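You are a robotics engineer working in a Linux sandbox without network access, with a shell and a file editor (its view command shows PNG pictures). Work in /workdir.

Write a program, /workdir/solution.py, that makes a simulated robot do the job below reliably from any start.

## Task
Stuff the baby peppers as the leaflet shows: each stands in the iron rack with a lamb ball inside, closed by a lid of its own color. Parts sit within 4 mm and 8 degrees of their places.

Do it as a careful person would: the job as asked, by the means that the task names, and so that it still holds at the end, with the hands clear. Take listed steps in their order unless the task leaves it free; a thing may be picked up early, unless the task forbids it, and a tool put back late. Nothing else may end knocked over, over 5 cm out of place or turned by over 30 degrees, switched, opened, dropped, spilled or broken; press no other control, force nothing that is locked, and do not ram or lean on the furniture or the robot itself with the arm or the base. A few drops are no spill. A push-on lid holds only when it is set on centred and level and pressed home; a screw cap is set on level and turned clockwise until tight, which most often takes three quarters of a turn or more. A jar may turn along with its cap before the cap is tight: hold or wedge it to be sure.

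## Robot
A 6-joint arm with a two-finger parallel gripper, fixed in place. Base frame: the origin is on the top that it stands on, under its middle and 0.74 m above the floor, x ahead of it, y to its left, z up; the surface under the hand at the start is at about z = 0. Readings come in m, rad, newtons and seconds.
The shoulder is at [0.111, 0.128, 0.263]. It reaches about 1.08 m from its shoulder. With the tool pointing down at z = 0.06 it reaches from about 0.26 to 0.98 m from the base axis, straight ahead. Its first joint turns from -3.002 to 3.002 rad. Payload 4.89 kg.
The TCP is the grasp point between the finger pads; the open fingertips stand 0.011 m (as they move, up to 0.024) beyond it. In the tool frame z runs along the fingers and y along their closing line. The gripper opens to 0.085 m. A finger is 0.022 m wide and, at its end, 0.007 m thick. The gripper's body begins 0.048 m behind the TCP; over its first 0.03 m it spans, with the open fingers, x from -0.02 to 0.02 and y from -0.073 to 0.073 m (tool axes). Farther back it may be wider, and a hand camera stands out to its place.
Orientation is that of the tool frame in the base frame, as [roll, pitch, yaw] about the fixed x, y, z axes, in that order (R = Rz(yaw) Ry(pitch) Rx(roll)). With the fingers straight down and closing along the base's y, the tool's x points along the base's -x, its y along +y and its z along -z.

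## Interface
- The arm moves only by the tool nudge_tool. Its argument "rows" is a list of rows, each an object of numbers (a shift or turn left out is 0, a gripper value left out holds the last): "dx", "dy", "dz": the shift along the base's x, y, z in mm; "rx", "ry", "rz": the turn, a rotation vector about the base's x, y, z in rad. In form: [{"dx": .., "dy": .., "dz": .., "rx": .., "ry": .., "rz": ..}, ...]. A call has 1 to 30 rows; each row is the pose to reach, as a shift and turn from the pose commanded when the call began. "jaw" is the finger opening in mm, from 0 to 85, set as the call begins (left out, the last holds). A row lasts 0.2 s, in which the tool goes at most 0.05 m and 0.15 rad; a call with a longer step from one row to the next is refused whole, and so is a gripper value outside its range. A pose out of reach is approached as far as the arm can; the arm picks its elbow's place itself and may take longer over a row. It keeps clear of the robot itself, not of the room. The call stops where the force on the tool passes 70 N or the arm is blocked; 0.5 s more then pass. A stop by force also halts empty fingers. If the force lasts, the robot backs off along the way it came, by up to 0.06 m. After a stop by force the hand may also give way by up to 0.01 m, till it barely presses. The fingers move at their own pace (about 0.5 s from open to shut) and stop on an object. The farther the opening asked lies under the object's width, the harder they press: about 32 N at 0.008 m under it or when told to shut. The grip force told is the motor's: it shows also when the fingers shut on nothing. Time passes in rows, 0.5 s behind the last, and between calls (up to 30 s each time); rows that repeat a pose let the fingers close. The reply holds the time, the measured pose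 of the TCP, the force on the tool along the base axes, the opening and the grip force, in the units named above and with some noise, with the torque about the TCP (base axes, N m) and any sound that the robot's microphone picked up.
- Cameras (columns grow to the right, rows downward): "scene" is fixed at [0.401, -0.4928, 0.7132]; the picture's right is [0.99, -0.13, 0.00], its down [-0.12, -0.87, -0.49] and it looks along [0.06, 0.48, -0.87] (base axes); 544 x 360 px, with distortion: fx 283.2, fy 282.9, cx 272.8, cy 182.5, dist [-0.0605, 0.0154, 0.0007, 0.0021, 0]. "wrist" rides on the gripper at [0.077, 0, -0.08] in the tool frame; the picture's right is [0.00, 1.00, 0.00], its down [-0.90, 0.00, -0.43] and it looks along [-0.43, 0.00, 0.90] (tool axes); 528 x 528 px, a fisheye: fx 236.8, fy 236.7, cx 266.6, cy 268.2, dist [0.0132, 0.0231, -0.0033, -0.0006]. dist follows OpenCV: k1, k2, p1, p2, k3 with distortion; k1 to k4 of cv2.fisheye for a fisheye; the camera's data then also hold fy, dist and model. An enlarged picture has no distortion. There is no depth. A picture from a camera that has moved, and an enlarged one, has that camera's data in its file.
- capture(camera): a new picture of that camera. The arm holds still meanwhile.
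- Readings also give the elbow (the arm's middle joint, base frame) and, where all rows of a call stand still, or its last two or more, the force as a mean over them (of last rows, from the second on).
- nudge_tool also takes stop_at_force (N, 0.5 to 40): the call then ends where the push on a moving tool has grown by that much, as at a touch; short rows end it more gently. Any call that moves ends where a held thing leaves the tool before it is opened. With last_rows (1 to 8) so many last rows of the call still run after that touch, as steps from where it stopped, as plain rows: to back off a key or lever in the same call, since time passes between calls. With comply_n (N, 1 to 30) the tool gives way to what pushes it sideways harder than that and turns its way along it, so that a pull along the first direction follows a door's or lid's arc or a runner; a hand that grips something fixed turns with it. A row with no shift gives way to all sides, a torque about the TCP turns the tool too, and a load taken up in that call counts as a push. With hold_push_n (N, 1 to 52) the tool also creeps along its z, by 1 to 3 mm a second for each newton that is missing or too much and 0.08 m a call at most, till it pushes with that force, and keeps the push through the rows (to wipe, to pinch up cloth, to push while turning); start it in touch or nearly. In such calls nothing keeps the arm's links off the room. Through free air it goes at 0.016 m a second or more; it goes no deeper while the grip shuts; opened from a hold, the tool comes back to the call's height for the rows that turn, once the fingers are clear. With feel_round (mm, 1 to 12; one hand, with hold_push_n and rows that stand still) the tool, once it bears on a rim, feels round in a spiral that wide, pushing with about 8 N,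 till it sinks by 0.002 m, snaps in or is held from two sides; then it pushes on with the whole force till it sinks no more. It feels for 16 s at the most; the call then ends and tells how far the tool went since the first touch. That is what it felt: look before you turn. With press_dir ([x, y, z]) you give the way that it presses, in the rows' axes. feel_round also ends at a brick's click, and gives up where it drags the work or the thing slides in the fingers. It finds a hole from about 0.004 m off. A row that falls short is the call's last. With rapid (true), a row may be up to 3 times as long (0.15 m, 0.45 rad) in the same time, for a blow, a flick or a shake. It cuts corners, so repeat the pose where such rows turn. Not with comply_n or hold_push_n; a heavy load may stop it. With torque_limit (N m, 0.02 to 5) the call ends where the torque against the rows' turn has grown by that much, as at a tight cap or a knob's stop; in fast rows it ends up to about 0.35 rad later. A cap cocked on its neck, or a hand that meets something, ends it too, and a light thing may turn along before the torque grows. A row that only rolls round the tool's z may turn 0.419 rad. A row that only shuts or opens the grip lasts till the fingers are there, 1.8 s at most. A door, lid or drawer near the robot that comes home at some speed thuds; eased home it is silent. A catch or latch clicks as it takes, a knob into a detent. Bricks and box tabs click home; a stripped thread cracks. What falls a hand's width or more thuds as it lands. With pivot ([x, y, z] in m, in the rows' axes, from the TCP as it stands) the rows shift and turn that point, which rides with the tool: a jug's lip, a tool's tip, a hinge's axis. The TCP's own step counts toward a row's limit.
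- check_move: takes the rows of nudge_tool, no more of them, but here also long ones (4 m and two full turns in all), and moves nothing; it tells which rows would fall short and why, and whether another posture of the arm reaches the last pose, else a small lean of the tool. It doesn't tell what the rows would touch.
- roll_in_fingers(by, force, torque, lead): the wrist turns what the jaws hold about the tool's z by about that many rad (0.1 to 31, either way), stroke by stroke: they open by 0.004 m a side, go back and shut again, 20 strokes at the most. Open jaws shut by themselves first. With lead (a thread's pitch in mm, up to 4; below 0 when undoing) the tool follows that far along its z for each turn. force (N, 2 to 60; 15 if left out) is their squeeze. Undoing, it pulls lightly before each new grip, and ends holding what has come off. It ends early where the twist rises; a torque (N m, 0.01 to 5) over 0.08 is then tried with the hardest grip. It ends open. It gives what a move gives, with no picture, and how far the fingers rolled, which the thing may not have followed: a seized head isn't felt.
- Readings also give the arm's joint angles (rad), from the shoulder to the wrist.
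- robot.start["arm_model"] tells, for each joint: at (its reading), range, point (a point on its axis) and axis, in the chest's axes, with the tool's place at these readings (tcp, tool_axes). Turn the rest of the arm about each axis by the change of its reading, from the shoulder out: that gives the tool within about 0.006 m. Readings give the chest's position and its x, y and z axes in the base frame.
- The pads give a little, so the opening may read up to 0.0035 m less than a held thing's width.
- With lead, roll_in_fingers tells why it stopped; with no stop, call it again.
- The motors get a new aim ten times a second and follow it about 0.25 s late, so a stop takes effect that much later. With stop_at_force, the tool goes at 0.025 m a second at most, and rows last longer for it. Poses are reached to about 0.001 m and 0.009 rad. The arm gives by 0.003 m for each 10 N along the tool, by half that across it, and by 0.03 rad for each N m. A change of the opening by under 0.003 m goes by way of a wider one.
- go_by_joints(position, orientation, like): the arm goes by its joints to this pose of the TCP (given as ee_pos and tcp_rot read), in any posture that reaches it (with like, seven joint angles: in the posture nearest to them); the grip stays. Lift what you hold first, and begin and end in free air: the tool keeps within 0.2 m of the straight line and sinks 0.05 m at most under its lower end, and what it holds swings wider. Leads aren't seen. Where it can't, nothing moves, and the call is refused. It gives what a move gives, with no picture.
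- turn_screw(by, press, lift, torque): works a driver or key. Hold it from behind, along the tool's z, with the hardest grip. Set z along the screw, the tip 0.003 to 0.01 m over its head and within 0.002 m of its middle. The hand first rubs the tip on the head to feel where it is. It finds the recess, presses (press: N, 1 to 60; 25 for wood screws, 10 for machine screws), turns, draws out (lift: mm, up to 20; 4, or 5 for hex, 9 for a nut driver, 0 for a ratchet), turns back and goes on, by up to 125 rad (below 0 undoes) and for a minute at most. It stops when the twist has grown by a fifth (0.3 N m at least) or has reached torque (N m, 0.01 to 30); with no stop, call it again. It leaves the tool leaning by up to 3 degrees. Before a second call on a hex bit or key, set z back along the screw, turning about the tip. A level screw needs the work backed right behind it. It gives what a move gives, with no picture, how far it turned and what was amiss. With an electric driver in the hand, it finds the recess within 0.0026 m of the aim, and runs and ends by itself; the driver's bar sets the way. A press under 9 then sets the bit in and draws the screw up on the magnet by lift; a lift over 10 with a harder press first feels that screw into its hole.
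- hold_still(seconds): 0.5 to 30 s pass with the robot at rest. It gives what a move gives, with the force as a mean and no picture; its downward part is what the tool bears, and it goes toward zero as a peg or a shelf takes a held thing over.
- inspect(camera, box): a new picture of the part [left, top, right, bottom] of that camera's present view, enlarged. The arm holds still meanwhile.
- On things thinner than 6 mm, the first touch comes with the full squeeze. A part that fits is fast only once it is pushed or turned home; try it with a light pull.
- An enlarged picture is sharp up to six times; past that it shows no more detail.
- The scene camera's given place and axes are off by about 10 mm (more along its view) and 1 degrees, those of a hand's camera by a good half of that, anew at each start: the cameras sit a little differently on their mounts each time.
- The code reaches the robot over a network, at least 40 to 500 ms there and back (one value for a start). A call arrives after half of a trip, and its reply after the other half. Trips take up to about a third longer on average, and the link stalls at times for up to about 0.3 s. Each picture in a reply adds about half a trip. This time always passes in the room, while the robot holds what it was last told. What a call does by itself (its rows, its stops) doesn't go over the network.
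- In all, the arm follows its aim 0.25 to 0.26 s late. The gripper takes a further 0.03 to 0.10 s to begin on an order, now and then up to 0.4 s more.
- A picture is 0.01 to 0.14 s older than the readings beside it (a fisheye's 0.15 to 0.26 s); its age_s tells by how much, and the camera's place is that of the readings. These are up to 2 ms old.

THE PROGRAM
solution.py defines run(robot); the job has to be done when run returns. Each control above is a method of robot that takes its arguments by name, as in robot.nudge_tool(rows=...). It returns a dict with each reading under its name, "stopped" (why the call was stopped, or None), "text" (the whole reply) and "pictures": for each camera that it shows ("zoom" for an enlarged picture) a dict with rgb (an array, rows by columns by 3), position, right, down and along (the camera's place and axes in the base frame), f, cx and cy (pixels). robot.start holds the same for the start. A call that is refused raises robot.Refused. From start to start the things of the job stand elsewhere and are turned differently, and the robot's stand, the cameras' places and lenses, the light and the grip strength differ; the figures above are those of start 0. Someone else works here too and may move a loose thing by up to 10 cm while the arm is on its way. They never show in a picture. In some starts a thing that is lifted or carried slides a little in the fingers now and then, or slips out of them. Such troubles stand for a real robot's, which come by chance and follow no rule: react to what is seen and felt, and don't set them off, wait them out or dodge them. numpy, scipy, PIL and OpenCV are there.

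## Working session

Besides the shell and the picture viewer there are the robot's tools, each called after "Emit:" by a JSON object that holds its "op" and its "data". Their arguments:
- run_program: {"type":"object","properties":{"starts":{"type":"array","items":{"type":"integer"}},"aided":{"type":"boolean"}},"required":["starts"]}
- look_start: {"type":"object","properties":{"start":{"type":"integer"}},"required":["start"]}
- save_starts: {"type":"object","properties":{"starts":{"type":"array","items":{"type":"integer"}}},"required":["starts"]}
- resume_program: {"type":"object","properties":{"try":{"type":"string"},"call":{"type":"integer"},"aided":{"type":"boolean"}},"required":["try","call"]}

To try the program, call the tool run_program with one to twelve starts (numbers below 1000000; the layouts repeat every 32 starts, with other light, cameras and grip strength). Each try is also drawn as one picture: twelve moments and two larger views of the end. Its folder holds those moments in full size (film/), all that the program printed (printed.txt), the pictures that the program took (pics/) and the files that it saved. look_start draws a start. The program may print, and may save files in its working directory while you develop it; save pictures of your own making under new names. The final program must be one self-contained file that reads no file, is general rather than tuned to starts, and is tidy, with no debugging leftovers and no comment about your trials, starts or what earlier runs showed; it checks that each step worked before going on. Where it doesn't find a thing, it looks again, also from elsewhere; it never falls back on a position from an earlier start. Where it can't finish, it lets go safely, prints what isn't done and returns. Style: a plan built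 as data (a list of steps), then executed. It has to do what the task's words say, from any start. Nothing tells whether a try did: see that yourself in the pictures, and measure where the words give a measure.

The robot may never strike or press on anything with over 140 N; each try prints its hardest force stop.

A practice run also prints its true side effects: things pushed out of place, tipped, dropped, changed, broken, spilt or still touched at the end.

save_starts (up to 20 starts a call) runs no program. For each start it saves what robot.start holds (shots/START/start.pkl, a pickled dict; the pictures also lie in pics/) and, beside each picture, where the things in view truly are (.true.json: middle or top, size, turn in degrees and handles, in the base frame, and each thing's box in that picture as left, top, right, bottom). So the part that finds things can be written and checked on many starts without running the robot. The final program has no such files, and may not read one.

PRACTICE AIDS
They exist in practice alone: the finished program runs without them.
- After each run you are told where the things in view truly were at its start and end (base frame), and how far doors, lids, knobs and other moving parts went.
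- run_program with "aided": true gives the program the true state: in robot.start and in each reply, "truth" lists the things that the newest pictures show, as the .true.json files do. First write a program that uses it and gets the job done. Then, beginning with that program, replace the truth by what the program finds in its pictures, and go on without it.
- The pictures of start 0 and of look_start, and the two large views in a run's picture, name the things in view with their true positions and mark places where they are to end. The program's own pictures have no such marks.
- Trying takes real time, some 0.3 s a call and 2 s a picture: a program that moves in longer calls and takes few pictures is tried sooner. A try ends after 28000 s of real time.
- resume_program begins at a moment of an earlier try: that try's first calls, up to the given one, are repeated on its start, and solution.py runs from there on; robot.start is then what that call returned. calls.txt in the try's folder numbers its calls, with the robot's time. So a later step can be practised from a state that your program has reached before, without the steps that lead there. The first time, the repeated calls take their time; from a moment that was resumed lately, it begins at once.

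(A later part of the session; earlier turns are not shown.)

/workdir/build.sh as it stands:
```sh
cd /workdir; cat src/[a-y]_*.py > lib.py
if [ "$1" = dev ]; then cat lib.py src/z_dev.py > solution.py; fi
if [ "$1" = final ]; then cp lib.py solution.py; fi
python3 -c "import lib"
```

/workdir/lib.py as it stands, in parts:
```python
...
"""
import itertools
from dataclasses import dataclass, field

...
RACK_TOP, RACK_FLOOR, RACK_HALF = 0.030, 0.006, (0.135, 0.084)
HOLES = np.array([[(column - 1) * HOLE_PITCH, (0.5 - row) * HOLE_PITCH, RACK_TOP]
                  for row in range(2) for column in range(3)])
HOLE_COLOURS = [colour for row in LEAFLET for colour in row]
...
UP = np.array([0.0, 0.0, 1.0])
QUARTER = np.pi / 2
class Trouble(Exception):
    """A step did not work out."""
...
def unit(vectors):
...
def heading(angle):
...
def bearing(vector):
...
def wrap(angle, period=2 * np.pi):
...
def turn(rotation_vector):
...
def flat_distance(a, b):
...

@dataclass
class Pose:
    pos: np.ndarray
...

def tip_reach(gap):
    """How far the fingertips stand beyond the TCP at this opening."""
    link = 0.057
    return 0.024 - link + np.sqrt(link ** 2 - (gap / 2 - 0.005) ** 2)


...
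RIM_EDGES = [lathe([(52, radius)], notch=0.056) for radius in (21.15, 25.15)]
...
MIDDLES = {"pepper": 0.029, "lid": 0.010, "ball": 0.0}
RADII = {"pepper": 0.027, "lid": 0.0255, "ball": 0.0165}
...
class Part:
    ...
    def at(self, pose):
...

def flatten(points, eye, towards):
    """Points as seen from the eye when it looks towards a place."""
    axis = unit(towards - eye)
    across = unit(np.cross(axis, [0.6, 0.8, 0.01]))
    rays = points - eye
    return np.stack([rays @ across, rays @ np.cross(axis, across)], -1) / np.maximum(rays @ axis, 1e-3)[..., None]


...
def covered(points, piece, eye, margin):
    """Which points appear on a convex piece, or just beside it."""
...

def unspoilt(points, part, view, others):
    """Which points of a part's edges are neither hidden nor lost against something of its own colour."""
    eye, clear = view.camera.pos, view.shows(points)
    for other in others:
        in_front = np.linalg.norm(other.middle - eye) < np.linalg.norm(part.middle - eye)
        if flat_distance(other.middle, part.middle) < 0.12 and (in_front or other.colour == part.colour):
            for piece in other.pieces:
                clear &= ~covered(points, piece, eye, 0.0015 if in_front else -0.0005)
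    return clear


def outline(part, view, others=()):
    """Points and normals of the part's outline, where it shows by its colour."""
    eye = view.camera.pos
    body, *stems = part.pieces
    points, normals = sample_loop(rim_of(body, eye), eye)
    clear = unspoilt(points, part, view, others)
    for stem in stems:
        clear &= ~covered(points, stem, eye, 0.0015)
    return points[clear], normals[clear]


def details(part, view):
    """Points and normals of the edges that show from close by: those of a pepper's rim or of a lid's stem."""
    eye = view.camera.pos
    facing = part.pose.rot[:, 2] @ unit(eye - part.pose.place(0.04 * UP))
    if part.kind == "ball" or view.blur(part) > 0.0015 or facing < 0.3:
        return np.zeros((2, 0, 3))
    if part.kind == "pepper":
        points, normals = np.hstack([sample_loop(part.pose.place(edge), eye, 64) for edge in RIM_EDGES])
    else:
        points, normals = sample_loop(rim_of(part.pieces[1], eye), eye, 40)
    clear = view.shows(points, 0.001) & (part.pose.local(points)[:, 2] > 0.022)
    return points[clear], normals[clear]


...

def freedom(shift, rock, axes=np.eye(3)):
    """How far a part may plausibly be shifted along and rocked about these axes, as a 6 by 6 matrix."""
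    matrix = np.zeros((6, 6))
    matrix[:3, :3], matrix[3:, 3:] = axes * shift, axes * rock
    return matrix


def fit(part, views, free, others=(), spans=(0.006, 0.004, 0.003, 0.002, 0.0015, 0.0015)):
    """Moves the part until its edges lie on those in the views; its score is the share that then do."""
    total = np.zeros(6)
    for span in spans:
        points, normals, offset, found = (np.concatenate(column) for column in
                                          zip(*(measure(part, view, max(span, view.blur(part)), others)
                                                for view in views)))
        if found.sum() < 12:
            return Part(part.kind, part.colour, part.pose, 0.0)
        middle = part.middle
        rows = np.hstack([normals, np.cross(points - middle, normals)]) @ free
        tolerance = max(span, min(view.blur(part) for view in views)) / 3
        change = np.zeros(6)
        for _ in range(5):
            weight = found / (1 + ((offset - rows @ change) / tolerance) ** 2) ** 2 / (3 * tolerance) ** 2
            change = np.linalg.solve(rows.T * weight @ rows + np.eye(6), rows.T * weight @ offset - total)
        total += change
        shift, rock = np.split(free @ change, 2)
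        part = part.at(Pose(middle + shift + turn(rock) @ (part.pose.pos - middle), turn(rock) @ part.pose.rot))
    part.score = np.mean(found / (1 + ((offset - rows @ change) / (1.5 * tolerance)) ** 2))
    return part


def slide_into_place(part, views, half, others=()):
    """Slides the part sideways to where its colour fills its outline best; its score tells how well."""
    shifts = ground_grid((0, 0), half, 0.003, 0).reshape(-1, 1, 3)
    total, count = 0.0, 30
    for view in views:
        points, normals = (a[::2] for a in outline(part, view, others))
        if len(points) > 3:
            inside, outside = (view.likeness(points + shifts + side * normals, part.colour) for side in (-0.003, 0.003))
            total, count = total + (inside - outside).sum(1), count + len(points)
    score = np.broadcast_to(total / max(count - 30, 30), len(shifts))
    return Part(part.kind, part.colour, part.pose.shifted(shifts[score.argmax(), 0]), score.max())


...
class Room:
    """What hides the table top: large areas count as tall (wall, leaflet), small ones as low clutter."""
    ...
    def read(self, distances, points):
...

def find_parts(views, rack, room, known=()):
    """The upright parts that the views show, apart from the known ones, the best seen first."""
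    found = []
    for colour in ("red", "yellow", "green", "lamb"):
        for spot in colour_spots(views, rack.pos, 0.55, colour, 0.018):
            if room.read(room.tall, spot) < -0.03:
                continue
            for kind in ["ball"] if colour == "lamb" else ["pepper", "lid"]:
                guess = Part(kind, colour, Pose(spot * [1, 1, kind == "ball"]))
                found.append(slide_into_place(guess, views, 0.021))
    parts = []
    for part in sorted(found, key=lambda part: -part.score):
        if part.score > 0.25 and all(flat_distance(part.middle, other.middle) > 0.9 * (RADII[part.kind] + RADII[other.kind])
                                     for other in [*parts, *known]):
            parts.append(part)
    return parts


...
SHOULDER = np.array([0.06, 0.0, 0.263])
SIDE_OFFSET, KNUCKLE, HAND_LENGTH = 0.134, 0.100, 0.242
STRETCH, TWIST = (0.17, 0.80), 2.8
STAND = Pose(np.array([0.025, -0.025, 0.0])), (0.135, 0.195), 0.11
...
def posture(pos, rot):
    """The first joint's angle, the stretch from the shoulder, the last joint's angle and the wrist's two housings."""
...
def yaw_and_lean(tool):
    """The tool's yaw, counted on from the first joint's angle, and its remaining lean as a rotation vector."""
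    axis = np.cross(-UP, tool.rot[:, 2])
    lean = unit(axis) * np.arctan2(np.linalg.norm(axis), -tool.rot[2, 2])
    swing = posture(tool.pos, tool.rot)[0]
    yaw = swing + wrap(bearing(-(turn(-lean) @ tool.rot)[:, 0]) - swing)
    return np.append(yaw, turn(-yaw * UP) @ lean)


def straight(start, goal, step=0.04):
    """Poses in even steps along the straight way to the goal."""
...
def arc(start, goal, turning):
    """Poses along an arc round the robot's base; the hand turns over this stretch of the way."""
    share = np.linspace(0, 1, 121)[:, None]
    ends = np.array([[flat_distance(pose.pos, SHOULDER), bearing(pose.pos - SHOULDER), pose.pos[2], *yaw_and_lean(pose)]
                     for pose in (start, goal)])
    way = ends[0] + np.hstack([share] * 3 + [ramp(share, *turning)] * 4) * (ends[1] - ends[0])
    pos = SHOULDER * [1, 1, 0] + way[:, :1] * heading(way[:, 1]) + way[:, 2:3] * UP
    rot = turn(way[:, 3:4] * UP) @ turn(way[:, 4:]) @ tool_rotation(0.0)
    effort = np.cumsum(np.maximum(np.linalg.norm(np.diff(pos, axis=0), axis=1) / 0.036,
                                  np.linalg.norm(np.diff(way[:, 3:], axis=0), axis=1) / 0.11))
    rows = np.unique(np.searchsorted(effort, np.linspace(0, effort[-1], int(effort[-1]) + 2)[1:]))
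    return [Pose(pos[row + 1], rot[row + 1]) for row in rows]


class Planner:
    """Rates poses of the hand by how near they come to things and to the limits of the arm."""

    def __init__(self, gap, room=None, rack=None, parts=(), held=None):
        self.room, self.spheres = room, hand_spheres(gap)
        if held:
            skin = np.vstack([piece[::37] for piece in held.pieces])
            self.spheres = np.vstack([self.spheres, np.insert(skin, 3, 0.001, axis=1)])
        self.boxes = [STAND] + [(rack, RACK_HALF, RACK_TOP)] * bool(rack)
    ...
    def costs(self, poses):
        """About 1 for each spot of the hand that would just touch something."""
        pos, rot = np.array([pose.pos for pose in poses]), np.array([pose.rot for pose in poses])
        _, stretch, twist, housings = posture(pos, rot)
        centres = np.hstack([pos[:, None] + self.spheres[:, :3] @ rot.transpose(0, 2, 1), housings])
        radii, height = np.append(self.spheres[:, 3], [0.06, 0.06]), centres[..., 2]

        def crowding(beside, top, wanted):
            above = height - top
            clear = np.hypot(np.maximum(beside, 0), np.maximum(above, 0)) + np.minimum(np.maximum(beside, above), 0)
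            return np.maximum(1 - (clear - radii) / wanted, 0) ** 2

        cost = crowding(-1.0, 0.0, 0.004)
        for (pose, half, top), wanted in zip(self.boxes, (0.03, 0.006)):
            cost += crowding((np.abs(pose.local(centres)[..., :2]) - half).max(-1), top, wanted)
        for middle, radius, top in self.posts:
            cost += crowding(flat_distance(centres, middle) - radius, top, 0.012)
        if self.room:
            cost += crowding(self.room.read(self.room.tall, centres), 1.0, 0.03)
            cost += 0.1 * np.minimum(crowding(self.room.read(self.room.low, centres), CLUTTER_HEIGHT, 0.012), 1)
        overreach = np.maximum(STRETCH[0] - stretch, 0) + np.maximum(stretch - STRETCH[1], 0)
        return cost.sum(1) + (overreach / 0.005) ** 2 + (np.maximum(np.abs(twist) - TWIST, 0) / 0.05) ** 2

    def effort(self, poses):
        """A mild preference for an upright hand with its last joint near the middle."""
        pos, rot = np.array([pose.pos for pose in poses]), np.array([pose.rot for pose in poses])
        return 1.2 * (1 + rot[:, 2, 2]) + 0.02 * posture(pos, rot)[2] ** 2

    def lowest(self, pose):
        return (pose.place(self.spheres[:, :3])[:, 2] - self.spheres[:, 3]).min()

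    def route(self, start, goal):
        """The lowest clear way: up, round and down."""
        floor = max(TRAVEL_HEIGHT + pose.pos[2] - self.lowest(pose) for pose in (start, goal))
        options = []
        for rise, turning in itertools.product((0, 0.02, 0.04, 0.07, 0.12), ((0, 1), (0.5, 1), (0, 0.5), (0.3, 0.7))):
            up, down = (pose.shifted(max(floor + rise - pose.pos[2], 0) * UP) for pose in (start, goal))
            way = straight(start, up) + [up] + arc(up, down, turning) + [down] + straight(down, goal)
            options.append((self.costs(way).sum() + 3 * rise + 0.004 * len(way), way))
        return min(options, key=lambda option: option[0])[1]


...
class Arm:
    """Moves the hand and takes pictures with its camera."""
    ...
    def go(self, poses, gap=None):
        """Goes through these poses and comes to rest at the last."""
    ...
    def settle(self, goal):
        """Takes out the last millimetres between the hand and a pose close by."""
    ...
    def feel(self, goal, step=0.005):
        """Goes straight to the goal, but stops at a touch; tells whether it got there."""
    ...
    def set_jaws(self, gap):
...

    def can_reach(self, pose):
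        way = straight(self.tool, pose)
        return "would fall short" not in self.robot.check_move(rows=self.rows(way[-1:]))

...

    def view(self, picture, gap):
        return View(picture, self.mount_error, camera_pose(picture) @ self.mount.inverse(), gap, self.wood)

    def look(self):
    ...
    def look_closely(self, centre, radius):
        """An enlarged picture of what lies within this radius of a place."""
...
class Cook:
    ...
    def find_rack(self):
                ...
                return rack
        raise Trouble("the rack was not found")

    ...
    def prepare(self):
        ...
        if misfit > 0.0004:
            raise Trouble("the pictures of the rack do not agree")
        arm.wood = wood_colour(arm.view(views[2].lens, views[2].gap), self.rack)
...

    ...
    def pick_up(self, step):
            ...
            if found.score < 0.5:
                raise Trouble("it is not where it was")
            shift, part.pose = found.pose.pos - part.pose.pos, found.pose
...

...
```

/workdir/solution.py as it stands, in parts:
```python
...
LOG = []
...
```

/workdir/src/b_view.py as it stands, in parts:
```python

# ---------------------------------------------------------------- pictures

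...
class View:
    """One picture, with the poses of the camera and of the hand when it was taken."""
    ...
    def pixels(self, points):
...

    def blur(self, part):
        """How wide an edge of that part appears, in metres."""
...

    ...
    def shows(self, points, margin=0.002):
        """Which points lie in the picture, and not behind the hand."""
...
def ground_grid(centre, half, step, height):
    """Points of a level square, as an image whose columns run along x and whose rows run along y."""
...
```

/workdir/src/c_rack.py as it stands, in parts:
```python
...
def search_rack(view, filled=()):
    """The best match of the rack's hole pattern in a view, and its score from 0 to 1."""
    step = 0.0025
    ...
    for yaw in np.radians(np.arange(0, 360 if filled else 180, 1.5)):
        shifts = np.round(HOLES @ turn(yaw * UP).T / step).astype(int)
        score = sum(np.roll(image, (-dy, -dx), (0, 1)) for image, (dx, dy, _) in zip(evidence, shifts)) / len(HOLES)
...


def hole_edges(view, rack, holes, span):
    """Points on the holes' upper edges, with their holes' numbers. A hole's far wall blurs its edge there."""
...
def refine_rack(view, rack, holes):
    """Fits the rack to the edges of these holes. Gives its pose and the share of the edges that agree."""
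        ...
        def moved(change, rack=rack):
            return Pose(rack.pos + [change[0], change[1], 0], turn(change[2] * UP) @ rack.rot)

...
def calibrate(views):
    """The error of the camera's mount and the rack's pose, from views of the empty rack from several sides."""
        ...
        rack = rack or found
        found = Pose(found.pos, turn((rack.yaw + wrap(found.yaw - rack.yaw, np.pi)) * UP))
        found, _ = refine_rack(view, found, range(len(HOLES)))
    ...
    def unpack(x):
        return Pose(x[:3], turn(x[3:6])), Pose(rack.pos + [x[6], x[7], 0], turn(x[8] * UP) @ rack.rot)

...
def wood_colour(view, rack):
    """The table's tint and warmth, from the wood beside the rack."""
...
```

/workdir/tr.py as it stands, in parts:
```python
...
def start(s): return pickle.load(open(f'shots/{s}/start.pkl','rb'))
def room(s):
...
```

```bash
cd /workdir && python3 - <<'E'
s=open('src/a_head.py').read()
s=s.replace("import itertools\n","import copy\nimport itertools\n")
a=s.index('@dataclass\nclass Pose'); b=s.index('def tip_reach')
s=s[:a]+'''def about(axis, angle):
    return turn(np.multiply.outer(angle, axis))


def combinations(*ranges):
    """Every combination of these values, as one array for each range."""
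    return np.array(list(itertools.product(*ranges)), float).T


@dataclass
class Pose:
    """A place and a rotation, or a whole batch of them."""
    pos: np.ndarray
    rot: np.ndarray = field(default_factory=lambda: np.eye(3))

    def place(self, points):
        return points @ self.rot.T + self.pos

    def local(self, points):
        return (points - self.pos) @ self.rot

    def __matmul__(self, other):
        return Pose(self.pos + (self.rot @ other.pos[..., None])[..., 0], self.rot @ other.rot)

    def __getitem__(self, index):
        return Pose(self.pos[index], self.rot[index])

    def inverse(self):
        return Pose(-self.pos @ self.rot, self.rot.T)

    def shifted(self, shift):
        return Pose(self.pos + shift, self.rot)

    def spun(self, angle):
        return self @ Pose(np.zeros(np.shape(angle) + (3,)), about(UP, angle))

    def backed_off(self, distance):
        return self.shifted(-distance * self.rot[..., 2])

    @property
    def yaw(self):
        return bearing(self.rot[..., 0])

    @property
    def tilt(self):
        return np.arccos(np.clip(self.rot[..., 2, 2], -1, 1))


def tool_rotation(yaw, lean=0.0):
    """Fingers down, the camera looking towards yaw; a positive lean points the fingers that way too."""
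    return about(UP, yaw) @ about([0, 1, 0], np.pi - lean)


'''+s[b:]
open('src/a_head.py','w').write(s)

s=open('src/b_view.py').read()
s=s.replace('''    def blur(self, part):''','''    def without(self, parts):
        """The same view with no colour at all where these parts appear."""
        view = copy.copy(self)
        view.rgb = self.rgb.copy()
        for piece in (piece for part in parts for piece in part.pieces):
            if self.shows(piece).any():
                grown = piece + 0.003 * unit(piece - piece.mean(0))
                cv2.fillConvexPoly(view.rgb, cv2.convexHull(self.pixels(grown).round().astype(np.int32)), [np.nan] * 3)
        return view

    def blur(self, part):''')
open('src/b_view.py','w').write(s)

s=open('src/c_rack.py').read()
s=s.replace("turn(yaw * UP)","about(UP, yaw)").replace("turn(change[2] * UP)","about(UP, change[2])").replace("turn(x[8] * UP)","about(UP, x[8])")
s=s.replace("Pose(found.pos, turn((rack.yaw + wrap(found.yaw - rack.yaw, np.pi)) * UP))","facing_like(found, rack)")
s=s.replace('''def hole_edges(''','''def facing_like(rack, earlier):
    """The rack looks the same after half a turn: takes the way round that is nearer to an earlier pose."""
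    return Pose(rack.pos, about(UP, earlier.yaw + wrap(rack.yaw - earlier.yaw, np.pi)))


def hole_edges(''')
open('src/c_rack.py','w').write(s)

s=open('src/d_parts.py').read()
s=s.replace('''def unspoilt(points, part, view, others):
    """Which points of a part's edges are neither hidden nor lost against something of its own colour."""
    eye, clear = view.camera.pos, view.shows(points)
    for other in others:
        in_front = np.linalg.norm(other.middle - eye) < np.linalg.norm(part.middle - eye)
        if flat_distance(other.middle, part.middle) < 0.12 and (in_front or other.colour == part.colour):''','''def unspoilt(points, part, view, others, colour=None):
    """Which points of a part's edges are neither hidden nor lost against something of this colour."""
    eye, clear = view.camera.pos, view.shows(points)
    for other in others:
        in_front = np.linalg.norm(other.middle - eye) < np.linalg.norm(part.middle - eye)
        if flat_distance(other.middle, part.middle) < 0.12 and (in_front or other.colour == colour):''')
s=s.replace("clear = unspoilt(points, part, view, others)\n","clear = unspoilt(points, part, view, others, part.colour)\n")
s=s.replace("def details(part, view):","def details(part, view, others):").replace("details(part, view)\n","details(part, view, others)\n")
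s=s.replace("clear = view.shows(points, 0.001) & (part.pose.local(points)[:, 2] > 0.022)",
 "clear = unspoilt(points, part, view, [other for other in others if other.kind != \"ball\" or other.middle[2] > 0.05])\n    clear &= part.pose.local(points)[:, 2] > 0.022")
a=s.index('def freedom('); b=s.index('def fit(')
s=s[:a]+'''def freedom(part, shift, tilt, spin, axes=np.eye(3)):
    """How far a part may plausibly be shifted along these axes, tilted and spun, as a 6 by 6 matrix."""
    matrix = np.zeros((6, 6))
    matrix[:3, :3], matrix[3:, 3:] = axes * shift, part.pose.rot * [tilt, tilt, spin] * (part.kind != "ball")
    return matrix


'''+s[b:]
a=s.index('def slide_into_place(')
s=s[:a]+'''def best_fit(part, views, free, others):
    """The best of the fits that begin with the lobes turned in different ways."""
    spins = (0.0,) if part.kind == "ball" else (0.0, QUARTER / 3, -QUARTER / 3)
    return max((fit(part.at(part.pose.spun(spin)), views, free, others) for spin in spins), key=by_score)


def slide_into_place(part, views, half, others=(), rise=0.0):
    """Slides the part sideways, and up or down, to where its colour fills its outline best."""
    sideways = np.arange(-half, half + 0.001, 0.003)
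    shifts = combinations(sideways, sideways, np.arange(-rise, rise + 0.001, 0.004)).T[:, None]
    drops = [np.zeros((len(shifts), 0))]
    for view in views:
        points, normals = (a[::2] for a in outline(part, view, others))
        if len(points) > 3:
            inside, outside = (view.likeness(points + shifts + side * normals, part.colour) for side in (-0.003, 0.003))
            drops.append(inside - outside)
    drops = np.hstack(drops)
    score = np.nansum(drops, 1) / np.maximum(np.isfinite(drops).sum(1), max(drops.shape[1] / 2, 30))
    return Part(part.kind, part.colour, part.pose.shifted(shifts[score.argmax(), 0]), score.max())


def tumble_into_place(part, views, count, half, rise):
    """The part tipped in this many ways and slid into place each time, the best first."""
    number = np.arange(1 if part.kind == "ball" else count)
    rotations = turn(heading(2.4 * number) * np.arccos(1 - 2 * number / count)[:, None])
    guesses = [part.at(Pose(part.middle - MIDDLES[part.kind] * rot[:, 2], rot)) for rot in rotations]
    return sorted((slide_into_place(guess, views, half, rise=rise) for guess in guesses), key=by_score, reverse=True)


def colour_spots(views, centre, half, colour, height):
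    """Places at this height that most views show in that colour."""
    grid = ground_grid(centre, half, 0.003, height)
    likeness = [np.where(view.shows(grid), view.likeness(grid, colour), np.nan) for view in views]
    votes = np.nansum(likeness, 0) / np.maximum(np.isfinite(likeness).sum(0), 1)
    votes = cv2.GaussianBlur(votes.astype(np.float32), (0, 0), 2.7)
    peaks = (votes >= cv2.dilate(votes, np.ones((13, 13)))) & (votes > 0.35)
    return grid[peaks][np.argsort(-votes[peaks])]


def ball_share(view, pepper):
    """How much of what shows through a pepper's mouth, where a ball would lie, has the colour of lamb."""
    points = ground_grid(pepper.middle, 0.009, 0.001, pepper.pose.pos[2] + 0.028).reshape(-1, 3)
    seen = view.shows(points) & covered(points, pepper.pose.place(RIM_EDGES[0]), view.camera.pos, -0.002)
    return np.sum(view.likeness(points, "lamb") * seen) / max(seen.sum(), 50)
'''
s=s.replace('''def flatten(''','''def by_score(part):
    return part.score


def flatten(''')
open('src/d_parts.py','w').write(s)

s=open('src/e_room.py').read()
a=s.index('def find_parts(')
s=s[:a]+'''def apart(part, others):
    return all(np.linalg.norm(part.middle - other.middle) > 0.85 * (RADII[part.kind] + RADII[other.kind])
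               for other in others)


def find_parts(views, rack, room):
    """The parts that stand upright on the table: of each sort the best seen, and no more than the job needs."""
    guesses = []
    for colour in ("red", "yellow", "green", "lamb"):
        for spot in colour_spots(views, rack.pos, 0.55, colour, 0.018):
            if room.read(room.tall, spot) > -0.03:
                guesses += [slide_into_place(Part(kind, colour, Pose(spot * [1, 1, kind == "ball"])), views, 0.021)
                            for kind in (["ball"] if colour == "lamb" else ["pepper", "lid"])]
    wanted = [sort for colour in HOLE_COLOURS for sort in (("pepper", colour), ("ball", "lamb"), ("lid", colour))]
    parts = []
    for part in sorted(guesses, key=by_score, reverse=True):
        if part.score > 0.3 and (part.kind, part.colour) in wanted and apart(part, parts):
            wanted.remove((part.kind, part.colour))
            parts.append(part)
    return parts


def lookalikes(part, others):
    return [other for other in others if other.colour == part.colour or (part.colour, other.colour) == ("lamb", "red")]


def find_strays(lost, views, centre, half, room, others):
    """Rough poses of what might be a lost part, however it lies, the best seen first."""
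    views = [view.without(lookalikes(lost, others)) for view in views]
    guesses = []
    for height in (0.02, 0.055):
        spots = [spot for spot in colour_spots(views, centre, half, lost.colour, height)
                 if room.read(room.tall, spot) > -0.03]
        guesses += [tumble_into_place(lost.at(Pose(spot - MIDDLES[lost.kind] * UP)), views, 12, 0.012, 0.016)[0]
                    for spot in spots[:10]]
    strays = []
    for guess in sorted(guesses, key=by_score, reverse=True):
        if guess.score > 0.25 and apart(guess, strays):
            strays.append(guess)
    return strays


def find_pose(guess, views, others):
    """The exact pose of a part near a rough guess, however it lies."""
    masked = [view.without(lookalikes(guess, others)) for view in views]
    guess = tumble_into_place(guess, masked, 6, 0.021, 0.02)[0]
    return max((best_fit(part, views, freedom(part, 0.01, 0.4, 0.5), others)
                for part in tumble_into_place(guess, masked, 80, 0.009, 0.008)[:6]), key=by_score)
'''
open('src/e_room.py','w').write(s)

s=open('src/f_motion.py').read()
s=s.replace("return np.append(yaw, turn(-yaw * UP) @ lean)","return np.append(yaw, about(UP, -yaw) @ lean)")
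s=s.replace("rot = turn(way[:, 3:4] * UP) @","rot = about(UP, way[:, 3]) @")
s=s.replace('''        pos, rot = np.array([pose.pos for pose in poses]), np.array([pose.rot for pose in poses])
        _, stretch''','''        pos, rot = poses.pos, poses.rot
        _, stretch''')
a=s.index('    def effort('); b=s.index('    def lowest(')
s=s[:a]+s[b:]
s=s.replace('''class Planner:''','''def awkwardness(poses):
    """A mild preference for an upright hand with its last joint near the middle."""
    return 0.6 * (1 + poses.rot[:, 2, 2]) + 0.02 * posture(poses.pos, poses.rot)[2] ** 2


class Planner:''')
s=s.replace("            options.append((self.costs(way).sum() + 3 * rise + 0.004 * len(way), way))",
"            costs = self.costs(Pose(np.array([pose.pos for pose in way]), np.array([pose.rot for pose in way])))\n            options.append((costs.sum() + 3 * rise + 0.004 * len(way), way))")
a=s.index('    def can_reach('); b=s.index('    def view(')
s=s[:a]+s[b:]
s=s.replace("STRETCH, TWIST = (0.17, 0.80), 2.8","STRETCH, TWIST = (0.17, 0.80), 2.9")
open('src/f_motion.py','w').write(s)
E
cat > src/g_job.py <<'E'


# ---------------------------------------------------------------- the plan

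@dataclass(frozen=True)
class Grip:
    spot: float      # height of the gripped spot above the part's origin
    rise: float      # how much higher a hand that leans flat grips, to keep its lower corner clear
    inset: float     # how far behind the fingertips the spot lies
    width: float     # the opening that shows a good grip
    opening: float   # the opening on the way to the part
    squeeze: float   # the opening asked for to grip it
    release: float   # the opening to let it go
    lean: float      # how far the hand may lean against the part's axis and still set it in place


GRIPS = {
    "pepper": [Grip(0.043, 0.007, 0.009, 0.049, 0.072, 0.038, 0.062, 0.9)],
    "ball": [Grip(0.000, 0.008, 0.008, 0.033, 0.048, 0.024, 0.042, 0.9)],
    "lid": [Grip(0.0295, 0.009, 0.010, 0.010, 0.034, 0.000, 0.030, 0.9),
            Grip(0.009, 0.000, 0.008, 0.048, 0.068, 0.036, 0.066, -1.0)],
}

# Heights of a part's origin: while it is aimed, when it is let go, and in the end.
HEIGHTS = {"pepper": (0.045, RACK_FLOOR, RACK_FLOOR), "ball": (0.088, 0.069, 0.028), "lid": (0.072, 0.052, 0.052)}
LAYERS = ("pepper", "ball", "lid")

# Where the camera goes, seen from a spot: away from the robot, to the left, up; then its yaw and lean.
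OVERVIEWS = [(-0.2, 0.08, 0.36, 0.0, -0.26), (-0.1, -0.12, 0.36, -1.2, -0.26),
             (0.08, -0.05, 0.36, 0.0, -0.26), (0.0, 0.08, 0.36, 1.2, -0.26)]
CALIBRATION_VIEWS = [(0.0, -0.03, 0.21, 1.6, -0.17), (0.0, 0.0, 0.21, 0.5, -0.44),
                     (-0.044, 0.024, 0.21, -0.5, 0.0), (0.0, 0.0, 0.21, -1.6, -0.35)]
SEARCH_VIEWS = [(-0.03, 0.08, 0.3, -0.9, -0.2), (-0.1, 0.0, 0.3, 0.0, -0.1), (-0.03, -0.08, 0.3, 0.9, -0.2)]
CLOSE_VIEWS = [(0.02, -0.1, 0.22, 1.8, 0.0), (-0.1, 0.0, 0.22, 0.0, 0.0), (0.02, 0.1, 0.22, -1.8, 0.0)]
LOOK_BACK, GOOD_FIT, ATTEMPTS = 0.07, 0.5, 8


@dataclass(frozen=True)
class Step:
    """Puts one part in, or on top of, one of the rack's holes."""
    kind: str
    hole: int

    @property
    def colour(self):
        return "lamb" if self.kind == "ball" else HOLE_COLOURS[self.hole]

    @property
    def needs(self):
        return [Step(kind, self.hole) for kind in LAYERS[:LAYERS.index(self.kind)]]

    def takes(self, part):
        return (part.kind, part.colour) == (self.kind, self.colour)

    def __str__(self):
        return f"{self.colour} {self.kind} at hole {self.hole + 1}"


def make_plan(rack, parts):
    """The leaflet's steps; in each, the holes far from the parts come first, so that nothing passes over the filled."""
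    plan = []
    for kind in LAYERS:
        pile = np.mean([rack.pos] + [part.middle for part in parts if part.kind == kind], 0)
        plan += [Step(kind, int(hole)) for hole in np.argsort(-flat_distance(rack.place(HOLES), pile))]
    return plan


def grasps(part, grip):
    """Poses of the hand that grip the part across its axis, and how far each leans against that axis."""
    yaw, lean, higher = combinations(np.radians(np.arange(0, 360, 10)), np.radians(np.arange(-135, 136, 5)),
                                     (0, 0.0035, 0.007) if part.kind == "ball" and part.middle[2] > 0.04 else (0,))
    rot = tool_rotation(yaw, lean)
    spot = np.outer(grip.spot + grip.rise * np.abs(np.sin(lean)) + higher, UP)
    poses = part.pose @ Pose(spot + (grip.inset - tip_reach(grip.width)) * rot[..., 2], rot)
    from_above = poses.tilt > np.radians(122)
    return poses[from_above], np.abs(lean[from_above])


# ---------------------------------------------------------------- the job

class Cook:
    """Keeps track of where everything is, and carries out the steps."""

    def __init__(self, robot):
        self.arm = Arm(robot)
        self.rack = self.room = None
        self.held = self.grip = None      # the part in the hand, in the tool's frame, and how it is gripped
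        self.loose, self.lost = [], []    # parts whose poses are known, and where missing ones were last
        self.placed = {}                  # the part of each finished step

    def others(self, part=None):
        return [other for other in [*self.loose, *self.placed.values()] if other is not part]

    def planner(self, gap, without=None):
        return Planner(gap, self.room, self.rack, self.others(without), self.held)

    def travel(self, goal, gap=None):
        self.arm.go(self.planner(gap or self.arm.gap).route(self.arm.tool, goal), gap)

    def visit(self, centre, viewpoint):
        """Takes the camera to a viewpoint, or as near to it as is clear and in reach."""
        changes = combinations(*[np.linspace(-0.12, 0.12, 7)] * 2, (0, 0.04), (0, -0.4, 0.4), (0, -0.2, 0.2, 0.4))
        away, left, height, yaw, lean = changes + np.array(viewpoint)[:, None]
        angle = bearing(centre - SHOULDER)
        rot = tool_rotation(angle + yaw, lean)
        camera = centre * [1, 1, 0] + np.stack([away, left, height], -1) @ about(UP, angle).T
        poses = Pose(camera - rot @ self.arm.mount.pos, rot)
        gap = None if self.held else 0.08
        costs = self.planner(gap or self.arm.gap).costs(poses) + [30, 30, 30, 0.3, 0.6] @ changes ** 2
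        self.travel(poses[costs.argmin()], gap)

    def pictures(self, centre, viewpoints, radius=None):
        views = []
        for viewpoint in viewpoints:
            self.visit(centre, viewpoint)
            views.append(self.arm.look_closely(centre, radius) if radius else self.arm.look())
        return views

    # ---- finding things

    def find_rack(self):
        """The rack's rough pose. The scene camera tells where to look first."""
        arm = self.arm
        hint = search_rack(View(arm.robot.capture(camera="scene")["pictures"]["scene"]))[0].pos
        for aside in (0.0, -0.5, 0.5, -1.0, 1.0):
            for angle in (bearing(arm.tool.pos - SHOULDER), bearing(hint - SHOULDER) + aside):
                self.travel(Pose(SHOULDER + 0.4 * heading(angle) + 0.1 * UP, tool_rotation(angle)))
            rack, score = search_rack(arm.look())
            if score > 0.55:
                return rack
        raise Trouble("the rack was not found")

    def survey(self):
        """Calibrates the camera and finds the rack, the loose parts and what stands in the way."""
        arm = self.arm
        rough = self.find_rack()
        views = self.pictures(rough.pos, OVERVIEWS)
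        mount_error, rack, misfit = calibrate(self.pictures(rough.place(RACK_TOP * UP), CALIBRATION_VIEWS, 0.115))
        if misfit > 0.0004 or flat_distance(rack.pos, rough.pos) > 0.035:
            raise Trouble("the pictures of the rack do not agree")
        arm.mount_error = mount_error
        arm.wood = wood_colour(arm.view(views[2].lens, views[2].gap), rack)
        views = [arm.view(view.lens, view.gap) for view in views]
        self.loose = find_parts(views, rack, Room(views, rack))
        self.rack, self.room = rack, Room(views, rack, self.loose)

    def follow_rack(self):
        """Finds the rack again, in case it was moved; what stands in it has gone along."""
        filled = [step.hole for step in self.placed if step.kind == "pepper"]
        views = self.pictures(self.rack.pos, SEARCH_VIEWS)
        rack, score = max((search_rack(view, filled) for view in views), key=lambda found: found[1])
        if score > 0.5 and flat_distance(rack.place(HOLES), self.rack.place(HOLES)).max() > 0.005:
            rack = facing_like(rack, self.rack)
            for part in self.placed.values():
                part.pose = rack @ self.rack.inverse() @ part.pose
            self.rack = rack

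    def lose(self, part):
        self.loose = [other for other in self.loose if other is not part]
        self.lost.append(part)

    def search(self, lost):
        """Looks for a part: in the rack below where it was last, round that place, then all over the table."""
        for hole in np.flatnonzero(flat_distance(self.rack.place(HOLES), lost.middle) < 0.05):
            step = Step(lost.kind, int(hole))
            if step.takes(lost) and self.is_due(step) and self.confirm(step):
                return
        towards_robot = self.rack.pos - 0.25 * heading(bearing(self.rack.pos - SHOULDER))
        for centre, viewpoints, half in ((lost.middle, SEARCH_VIEWS, 0.2), (self.rack.pos, OVERVIEWS, 0.55),
                                         (towards_robot, SEARCH_VIEWS, 0.45)):
            guesses = find_strays(lost, self.pictures(centre, viewpoints), centre, half, self.room, self.others())[:3]
            if half < 0.3:
                guesses.append(lost.at(Pose(lost.pose.pos * [1, 1, 0] + min(lost.pose.pos[2], 0.05) * UP)))
            for guess in guesses:
                part = find_pose(guess, self.pictures(guess.middle, CLOSE_VIEWS, 0.06), self.others())
                if part.score > GOOD_FIT and all(np.linalg.norm(part.middle - other.middle) > 0.015
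                                                 for other in self.others()):
                    self.loose.append(part)
                    return
        raise Trouble("it was not found")

    # ---- picking up

    def best_grasp(self, part):
        """The cost, the grip and the hand's pose of the best way to take a part."""
        options = []
        for grip in GRIPS[part.kind]:
            poses, leans = grasps(part, grip)
            planner = self.planner(grip.opening, without=part)
            costs = sum(planner.costs(poses.backed_off(back)) for back in (0, LOOK_BACK / 2, LOOK_BACK))
            costs += awkwardness(poses) + 0.6 * (1 - np.cos(leans)) + (leans > grip.lean) * (3 + 3 * (grip.lean < 0))
            options.append((costs.min(), grip, poses[costs.argmin()]))
        return min(options, key=lambda option: option[0])

    def choose(self, step):
        """The part to take next: one that is up on the rack, else one that is easy to take and near the hole."""
        def cost(part):
            distance = flat_distance(part.middle, self.rack.place(HOLES[step.hole]))
            return self.best_grasp(part)[0] + 2 * distance - 100 * (distance < 0.11 and part.middle[2] > 0.03)
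        return min((part for part in self.loose if step.takes(part)), key=cost)

    def pick_up(self, part):
        arm = self.arm
        for _ in range(3):
            _, grip, grasp = self.best_grasp(part)
            self.travel(grasp.backed_off(LOOK_BACK), grip.opening)
            views, others = [arm.look_closely(part.middle, 0.05)], self.others(part)
            found = best_fit(slide_into_place(part, views, 0.021, others), views,
                             freedom(part, (0.01, 0.01, 0), 0, 0.5), others)
            if found.score < GOOD_FIT:
                self.lose(part)
                raise Trouble("it is not where it was")
            shift, part.pose = found.pose.pos - part.pose.pos, found.pose
            if np.linalg.norm(shift) < 0.008:
                break
        grasp = grasp.shifted(shift)
        arm.settle(grasp.backed_off(LOOK_BACK))
        if arm.feel(grasp) or np.linalg.norm(arm.tool.pos - grasp.pos) < 0.004:
            arm.set_jaws(grip.squeeze)
        if abs(arm.gap - grip.width) > 0.005:
            arm.set_jaws(grip.opening)
            arm.go(straight(arm.tool, grasp.backed_off(LOOK_BACK)))
            self.lose(part)
            raise Trouble("the fingers did not get hold of it")
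        self.loose.remove(part)
        pose = arm.tool.inverse() @ part.pose
        self.held, self.grip = part.at(pose.shifted([0, -pose.place(grip.spot * UP)[1], 0])), grip

    # ---- putting down

    def in_hand(self):
        return self.held.at(self.arm.tool @ self.held.pose)

    def seat(self, step, height):
        """The pose of a step's part at this height over its place."""
        pepper = self.placed.get(Step("pepper", step.hole))
        middle = pepper.middle if pepper else self.rack.place(HOLES[step.hole])
        return Pose(middle * [1, 1, 0] + height * UP, self.rack.rot)

    def aim(self, step, height, near=None):
        """The hand's pose that holds the part so, its lobes square to the rack: the clearest, or the nearest."""
        spins = np.arange(0, 2 * np.pi, np.pi / 36 if step.kind == "ball" else QUARTER)
        poses = self.seat(step, height).spun(spins) @ self.held.pose.inverse()
        if near:
            return poses[np.sum(poses.rot * near.rot, (1, 2)).argmax()]
        return poses[np.argmin(self.planner(self.grip.release).costs(poses) + awkwardness(poses))]

    def sees_place(self, step, view):
        """Whether the hole or the pepper is where it should be, below the held part."""
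        if step.kind == "pepper":
            rack, share = refine_rack(view, self.rack, [step.hole])
            self.rack = self.rack.shifted((rack.place(HOLES) - self.rack.place(HOLES))[step.hole] * (share > 0.4))
            return share > 0.4
        pepper = self.placed[Step("pepper", step.hole)]
        found = fit(pepper, [view], freedom(pepper, (0.003, 0.003, 0), 0, 0.03), [self.in_hand(), *self.others(pepper)])
        pepper.pose = found.pose if found.score > 0.4 else pepper.pose
        return found.score > 0.4

    def put_down(self, step):
        arm, (hover_height, release_height, seat_height) = self.arm, HEIGHTS[step.kind]
        hover = self.aim(step, hover_height)
        self.travel(hover)
        for _ in range(3):
            guess = self.in_hand()
            view = arm.look_closely(guess.middle - 0.01 * UP, 0.05)
            found = best_fit(guess, [view], freedom(guess, (0.002, 0.0005, 0.002), 0.05, 0.3, arm.tool.rot),
                             [other for other in self.others() if other.kind == "pepper"])
            if found.score > GOOD_FIT:
                self.held = found.at(view.tool.inverse() @ found.pose)
            elif step.kind != "ball":
                self.set_aside()
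                raise Trouble("it has turned in the fingers")
            if not self.sees_place(step, view):
                self.follow_rack()
                raise Trouble("its place is not where it was")
            before, hover = hover, self.aim(step, hover_height, hover)
            arm.settle(hover)
            if np.linalg.norm(hover.pos - before.pos) < 0.003:
                break
        goal = self.aim(step, release_height, hover)
        if arm.feel(goal.shifted(0.004 * UP), 0.004):
            arm.feel(goal.shifted(-0.003 * UP * (step.kind != "ball")), 0.0015)
        if arm.tool.pos[2] - goal.pos[2] > 0.012 and self.still_holds():
            arm.go(straight(arm.tool, hover))
            self.set_aside()
            raise Trouble("it does not go in")
        part = self.in_hand().at(self.seat(step, seat_height))
        self.let_go()
        if not self.confirm(step):
            self.lose(part)
            raise Trouble("it does not sit right")

    def still_holds(self):
        return abs(self.arm.gap - self.grip.width) < 0.006

    def let_go(self):
        self.arm.set_jaws(self.grip.release)
        self.held = None
        self.arm.go(straight(self.arm.tool, self.arm.tool.shifted(0.05 * UP)))

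    def set_aside(self):
        """Sets the held part down on a clear piece of the table, as upright as the hand can hold it."""
        arm, spots = self.arm, ground_grid(self.rack.pos, 0.4, 0.02, 0).reshape(-1, 3)
        clear = [self.room.read(self.room.low, spots), self.room.read(self.room.tall, spots) - 0.05,
                 (np.abs(self.rack.local(spots)[:, :2]) - RACK_HALF).max(1)]
        clear += [flat_distance(spots, other.middle) - 0.03 for other in self.others()]
        spot = spots[np.argmax(np.min(clear, 0) - 0.3 * np.abs(flat_distance(spots, SHOULDER) - 0.55))]
        rot = tool_rotation(*combinations(np.radians(np.arange(0, 360, 15)), np.radians(np.arange(-55, 46, 5))))
        lowest = (rot @ np.vstack(self.held.pieces).T)[:, 2].min(1)
        poses = Pose(spot - rot @ self.held.middle * [1, 1, 0] - np.outer(lowest, UP), rot)
        costs = Planner(self.grip.release, self.room, self.rack, self.others()).costs(poses) + awkwardness(poses)
        goal = poses[np.argmin(costs + 3 * (poses @ self.held.pose).tilt)]
        self.travel(goal.shifted(0.025 * UP))
        arm.feel(goal.shifted(-0.002 * UP), 0.003)
        self.lose(self.in_hand())
        self.let_go()

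    # ---- checking

    def confirm(self, step):
        """Looks whether a step's part sits in its place, and if so counts the step as done."""
        self.placed.pop(step, None)
        seat = self.seat(step, HEIGHTS[step.kind][2])
        part = Part(step.kind, step.colour, seat)
        yaw = wrap(yaw_and_lean(self.arm.tool)[0] - bearing(seat.pos - SHOULDER))
        views = self.pictures(part.middle, [(*-0.06 * heading(yaw)[:2], 0.23, yaw, 0.0)], 0.05)
        if step.kind == "ball":
            sits = ball_share(views[0], self.placed[Step("pepper", step.hole)]) > 0.3
        else:
            part = best_fit(part, views, freedom(part, (0.004, 0.004, 0.002), 0.05, 0.3), self.others())
            sits = (part.score > GOOD_FIT and np.linalg.norm(part.pose.pos - seat.pos) < 0.003
                    and part.pose.tilt < np.radians(5) and abs(wrap(part.pose.yaw - seat.yaw, QUARTER)) < np.radians(7))
        if sits:
            self.placed[step] = part
        return sits

    def is_due(self, step):
        return step not in self.placed and all(need in self.placed for need in step.needs)

    # ---- carrying out a step

    def advance(self, step):
        """Goes on with a step from where it stands."""
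        if not self.held:
            if not any(step.takes(part) for part in self.loose + self.lost):
                self.lose(Part(step.kind, step.colour, self.rack))
            while self.lost:
                self.search(self.lost.pop())
            if step in self.placed or not any(step.takes(part) for part in self.loose):
                return
            self.pick_up(self.choose(step))
        if np.pi - self.held.pose.tilt > self.grip.lean + 0.1:
            self.set_aside()
        else:
            self.put_down(step)

    def carry_out(self, step):
        for _ in range(ATTEMPTS):
            try:
                self.advance(step)
            except Trouble as trouble:
                print(f"{step}: {trouble}")
                if self.held and not self.still_holds():
                    self.lose(self.in_hand())
                    self.held = None
            if step in self.placed:
                return
        if self.held:
            self.set_aside()


def run(robot):
    cook = Cook(robot)
    cook.survey()
    plan = make_plan(cook.rack, cook.loose)
    for step in plan:
        if cook.is_due(step):
            cook.carry_out(step)
    cook.visit(cook.rack.pos, SEARCH_VIEWS[1])
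    for step in plan:
        if step not in cook.placed:
            print(f"Not done: {step}")
E
cat > src/z_dev.py <<'E'


# ---- dev only
import pickle, traceback, time, sys
T0 = time.time(); LOG = []; PICS = {}; G = {}
SKIP = ('t','ee_pos','tcp_rot','force','finger_gap','grip_force','stopped','text','torque','joint angles','elbow','chest position','chest axes','pictures','truth',"joints allow a turn about the tool's z of",'taken')
class Spy:
    def __init__(s, robot):
        s.r = robot; s.start = robot.start; s.Refused = robot.Refused; s.truth = robot.start.get('truth'); s.n = 0; s.t = 0; s.fmax = 0
    def __getattr__(s, name):
        def call(**kw):
            r = getattr(s.r, name)(**kw); s.n += 1
            if r.get('truth') and r.get('pictures'): s.truth = r['truth']
            for p in (r.get('pictures') or {}).values():
                p['call'] = s.n
                PICS[s.n] = dict({k: v for k, v in p.items() if k != 'rgb'}, truth=s.truth, jpg=cv2.imencode('.jpg', p['rgb'][..., ::-1], [cv2.IMWRITE_JPEG_QUALITY, 97, cv2.IMWRITE_JPEG_SAMPLING_FACTOR, cv2.IMWRITE_JPEG_SAMPLING_FACTOR_444])[1])
            s.t = r.get('t', s.t)
            if r.get('force'): s.fmax = max(s.fmax, np.linalg.norm(r['force']))
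            if r.get('stopped') and ('stop_at_force' not in kw or 'left' in r['stopped']): print('   !! call', s.n, 't', s.t, r['stopped'][:60], r.get('ee_pos'), r.get('finger_gap'))
            extra = {k: v for k, v in r.items() if k not in SKIP and 'mean' not in k and 'times; it has' not in k and not k.startswith('stopped in row')}
            if extra: print('   ?? call', s.n, str(extra)[:300])
            return r
        return call
def pk(x):
    if isinstance(x, View): return ('View', x.lens.get('call'), pk(x.given.inverse() @ x.camera), pk(x.tool), x.gap, x.wood)
    if isinstance(x, Part): return ('Part', x.kind, x.colour, pk(x.pose), x.score)
    if isinstance(x, Pose): return ('Pose', x.pos, x.rot)
    if isinstance(x, Room): return ('Room', x.corner, x.tall.astype(np.float16), x.low.astype(np.float16))
    if isinstance(x, (list, tuple)): return [pk(y) for y in x]
    return x
def versus(found):
    T = G['spy'].truth or []
    c = found.pose.place({'pepper': 0.026, 'lid': 0.02, 'ball': 0}[found.kind] * UP)
    same = [t for t in T if found.colour in t['name'] and ('lid' in t['name']) == (found.kind == 'lid') and np.linalg.norm(t['centre'] - c) < 0.03]
    if not same: return ''
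    t = min(same, key=lambda t: np.linalg.norm(t['centre'] - c))
    return f"| err {np.round(1000*(c-t['centre']),1)} yaw {np.degrees(wrap(found.pose.yaw-np.radians(t['yaw']),QUARTER)):.0f} true tilt {t.get('tilt')}"
def watch(name):
    f = globals()[name]
    def g(*a, **kw):
        caller = sys._getframe(1).f_code.co_name
        top = not G.get('busy'); G['busy'] = True
        args = pk(a) if top else None
        try: r = f(*a, **kw)
        finally: G['busy'] = not top
        if top:
            LOG.append(dict(f=name, caller=caller, args=args, result=pk(r), call=G['spy'].n))
            if isinstance(r, Part): text = f'{r} {r.score:.2f} at {np.round(r.middle,3)} moved {np.round(1000*(r.pose.pos-a[0].pose.pos),1)} tilt {np.degrees(r.pose.tilt):.0f} {versus(r)}'
            elif isinstance(r, list): text = str(len(r)) + ' ' + ', '.join(f'{p} {p.score:.2f}' + (f' {np.round(p.middle,2)}' if name != 'find_parts' else '') for p in r[-4:])
            elif isinstance(r, tuple): text = f'{r[-1]:.4f}' + (f' moved {np.round(1000*(r[0].place(HOLES)-a[1].place(HOLES))[a[2][0]],1)}' if name == 'refine_rack' else '')
            else: text = f'{r:.2f}'
            print(f'   [{G["spy"].n}] {caller}/{name} {text}')
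        return r
    globals()[name] = g
for _n in ('best_fit', 'fit', 'find_pose', 'find_strays', 'find_parts', 'ball_share', 'refine_rack', 'calibrate'): watch(_n)
_bg = Cook.best_grasp
def _best_grasp(self, part):
    r = _bg(self, part)
    if sys._getframe(1).f_code.co_name == 'pick_up': print(f'   grasp cost {r[0]:.2f} tilt {180-np.degrees(r[2].tilt):.0f} width {r[1].width}')
    return r
Cook.best_grasp = _best_grasp
_co = Cook.carry_out
def _carry_out(self, step):
    print('--', step); return _co(self, step)
Cook.carry_out = _carry_out
#HOOK
_run = run
def run(robot):
    G['spy'] = spy = Spy(robot)
    try:
        _run(spy)
    except Exception:
        print('CRASH', traceback.format_exc()[-900:])
    print('calls', spy.n, 't', spy.t, 'real', round(time.time() - T0), 'cpu', round(time.process_time()), 'fmax', round(spy.fmax, 1))
    pickle.dump((LOG, PICS), open('log.pkl', 'wb'))
    print('\n' * 2500)
E
sh build.sh dev; cat > sum.sh <<'E'
for d in "$@"; do echo "== $d"; grep -v '^$' $d/printed.txt | grep -vE '^--|^   \[|^   grasp' | cut -c1-200 | head -${N:-14}; done
E
python3 -m pyflakes lib.py 2>&1 | head
```

```text
python3.13: No module named pyflakes
```

Emit:
{"op": "run_program", "data": {"starts": [44,47,51,45], "aided": true}}

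```text
start 44: the simulator could not run this start; take another

start 47: the simulator could not run this start; take another

start 51: the simulator could not run this start; take another

start 45: the simulator could not run this start; take another
```

```bash
cd /workdir && sh sum.sh runs/013_*
```

```text
== runs/013_*grep: runs/013_*/printed.txt: No such file or directory
```

```bash
cd /workdir && python3 -c "import solution; print('imports', solution.run)"; wc solution.py; ls runs | tail -3
```

```text
imports <function run at 0x7fd8ee0922a0>
 1300  7366 63144 solution.py
012_start49
012_start50
012_start51
```

Emit:
{"op": "run_program", "data": {"starts": [52], "aided": true}}

```text
start 52: the program ran to its end; ended at 1066 s after 512 calls; force stops 0; side effects: none; picture: runs/014_start52/film.png
truly, at the start (base frame, m): iron pepper rack middle [0.636, -0.29, 0.016], turned -47.0 degrees; red baby pepper middle [0.486, -0.148, 0.026], turned 139.0 degrees; lamb ball middle [0.689, -0.146, 0.02], turned 135.0 degrees; red pepper lid middle [0.94, -0.412, 0.02], turned -102.0 degrees; yellow baby pepper middle [0.577, 0.035, 0.026], turned -164.0 degrees; lamb ball middle [0.735, -0.192, 0.02], turned -175.0 degrees; yellow pepper lid middle [0.734, -0.475, 0.02], turned 45.0 degrees; green baby pepper middle [0.337, -0.197, 0.026], turned 5.0 degrees; lamb ball middle [0.78, -0.237, 0.02], turned -125.0 degrees; green pepper lid middle [0.873, -0.474, 0.02], turned -156.0 degrees; green baby pepper middle [0.581, -0.07, 0.026], turned -143.0 degrees; lamb ball middle [0.637, -0.115, 0.016], turned -116.0 degrees; green pepper lid middle [0.829, -0.378, 0.02], turned -62.0 degrees; yellow baby pepper middle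 [0.405, -0.326, 0.026], turned -2.0 degrees; lamb ball middle [0.771, -0.155, 0.02], turned -25.0 degrees; yellow pepper lid middle [0.877, -0.288, 0.02], turned -46.0 degrees
truly, at the end (base frame, m): iron pepper rack middle [0.636, -0.29, 0.016], turned -47.0 degrees; red baby pepper middle [0.718, -0.32, 0.032], turned 134.0 degrees; red pepper lid middle [0.717, -0.319, 0.072], turned -137.0 degrees; yellow baby pepper middle [0.607, -0.315, 0.032], turned 133.0 degrees; yellow pepper lid middle [0.607, -0.315, 0.072], turned 47.0 degrees; green baby pepper middle [0.61, -0.208, 0.032], turned 46.0 degrees; green pepper lid middle [0.659, -0.373, 0.072], turned -135.0 degrees; green baby pepper middle [0.661, -0.374, 0.032], turned -136.0 degrees; green pepper lid middle [0.608, -0.207, 0.072], turned -48.0 degrees; yellow baby pepper middle [0.664, -0.263, 0.032], turned 43.0 degrees; yellow pepper lid middle [0.665, -0.263, 0.072], turned -17.0 degrees; red baby pepper middle [0.554, -0.259, 0.032], turned -46.0 degrees; red pepper lid middle [0.554, -0.258, 0.072], turned 45.0 degrees; meatball dish middle [0.753, -0.173, 0.005], turned -45.0 degrees; leaflet middle [0.874, -0.047, 0.133], turned -44.0 degrees; air knob middle [0.329, -0.032, 0.01], turned -45.0 degrees
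```

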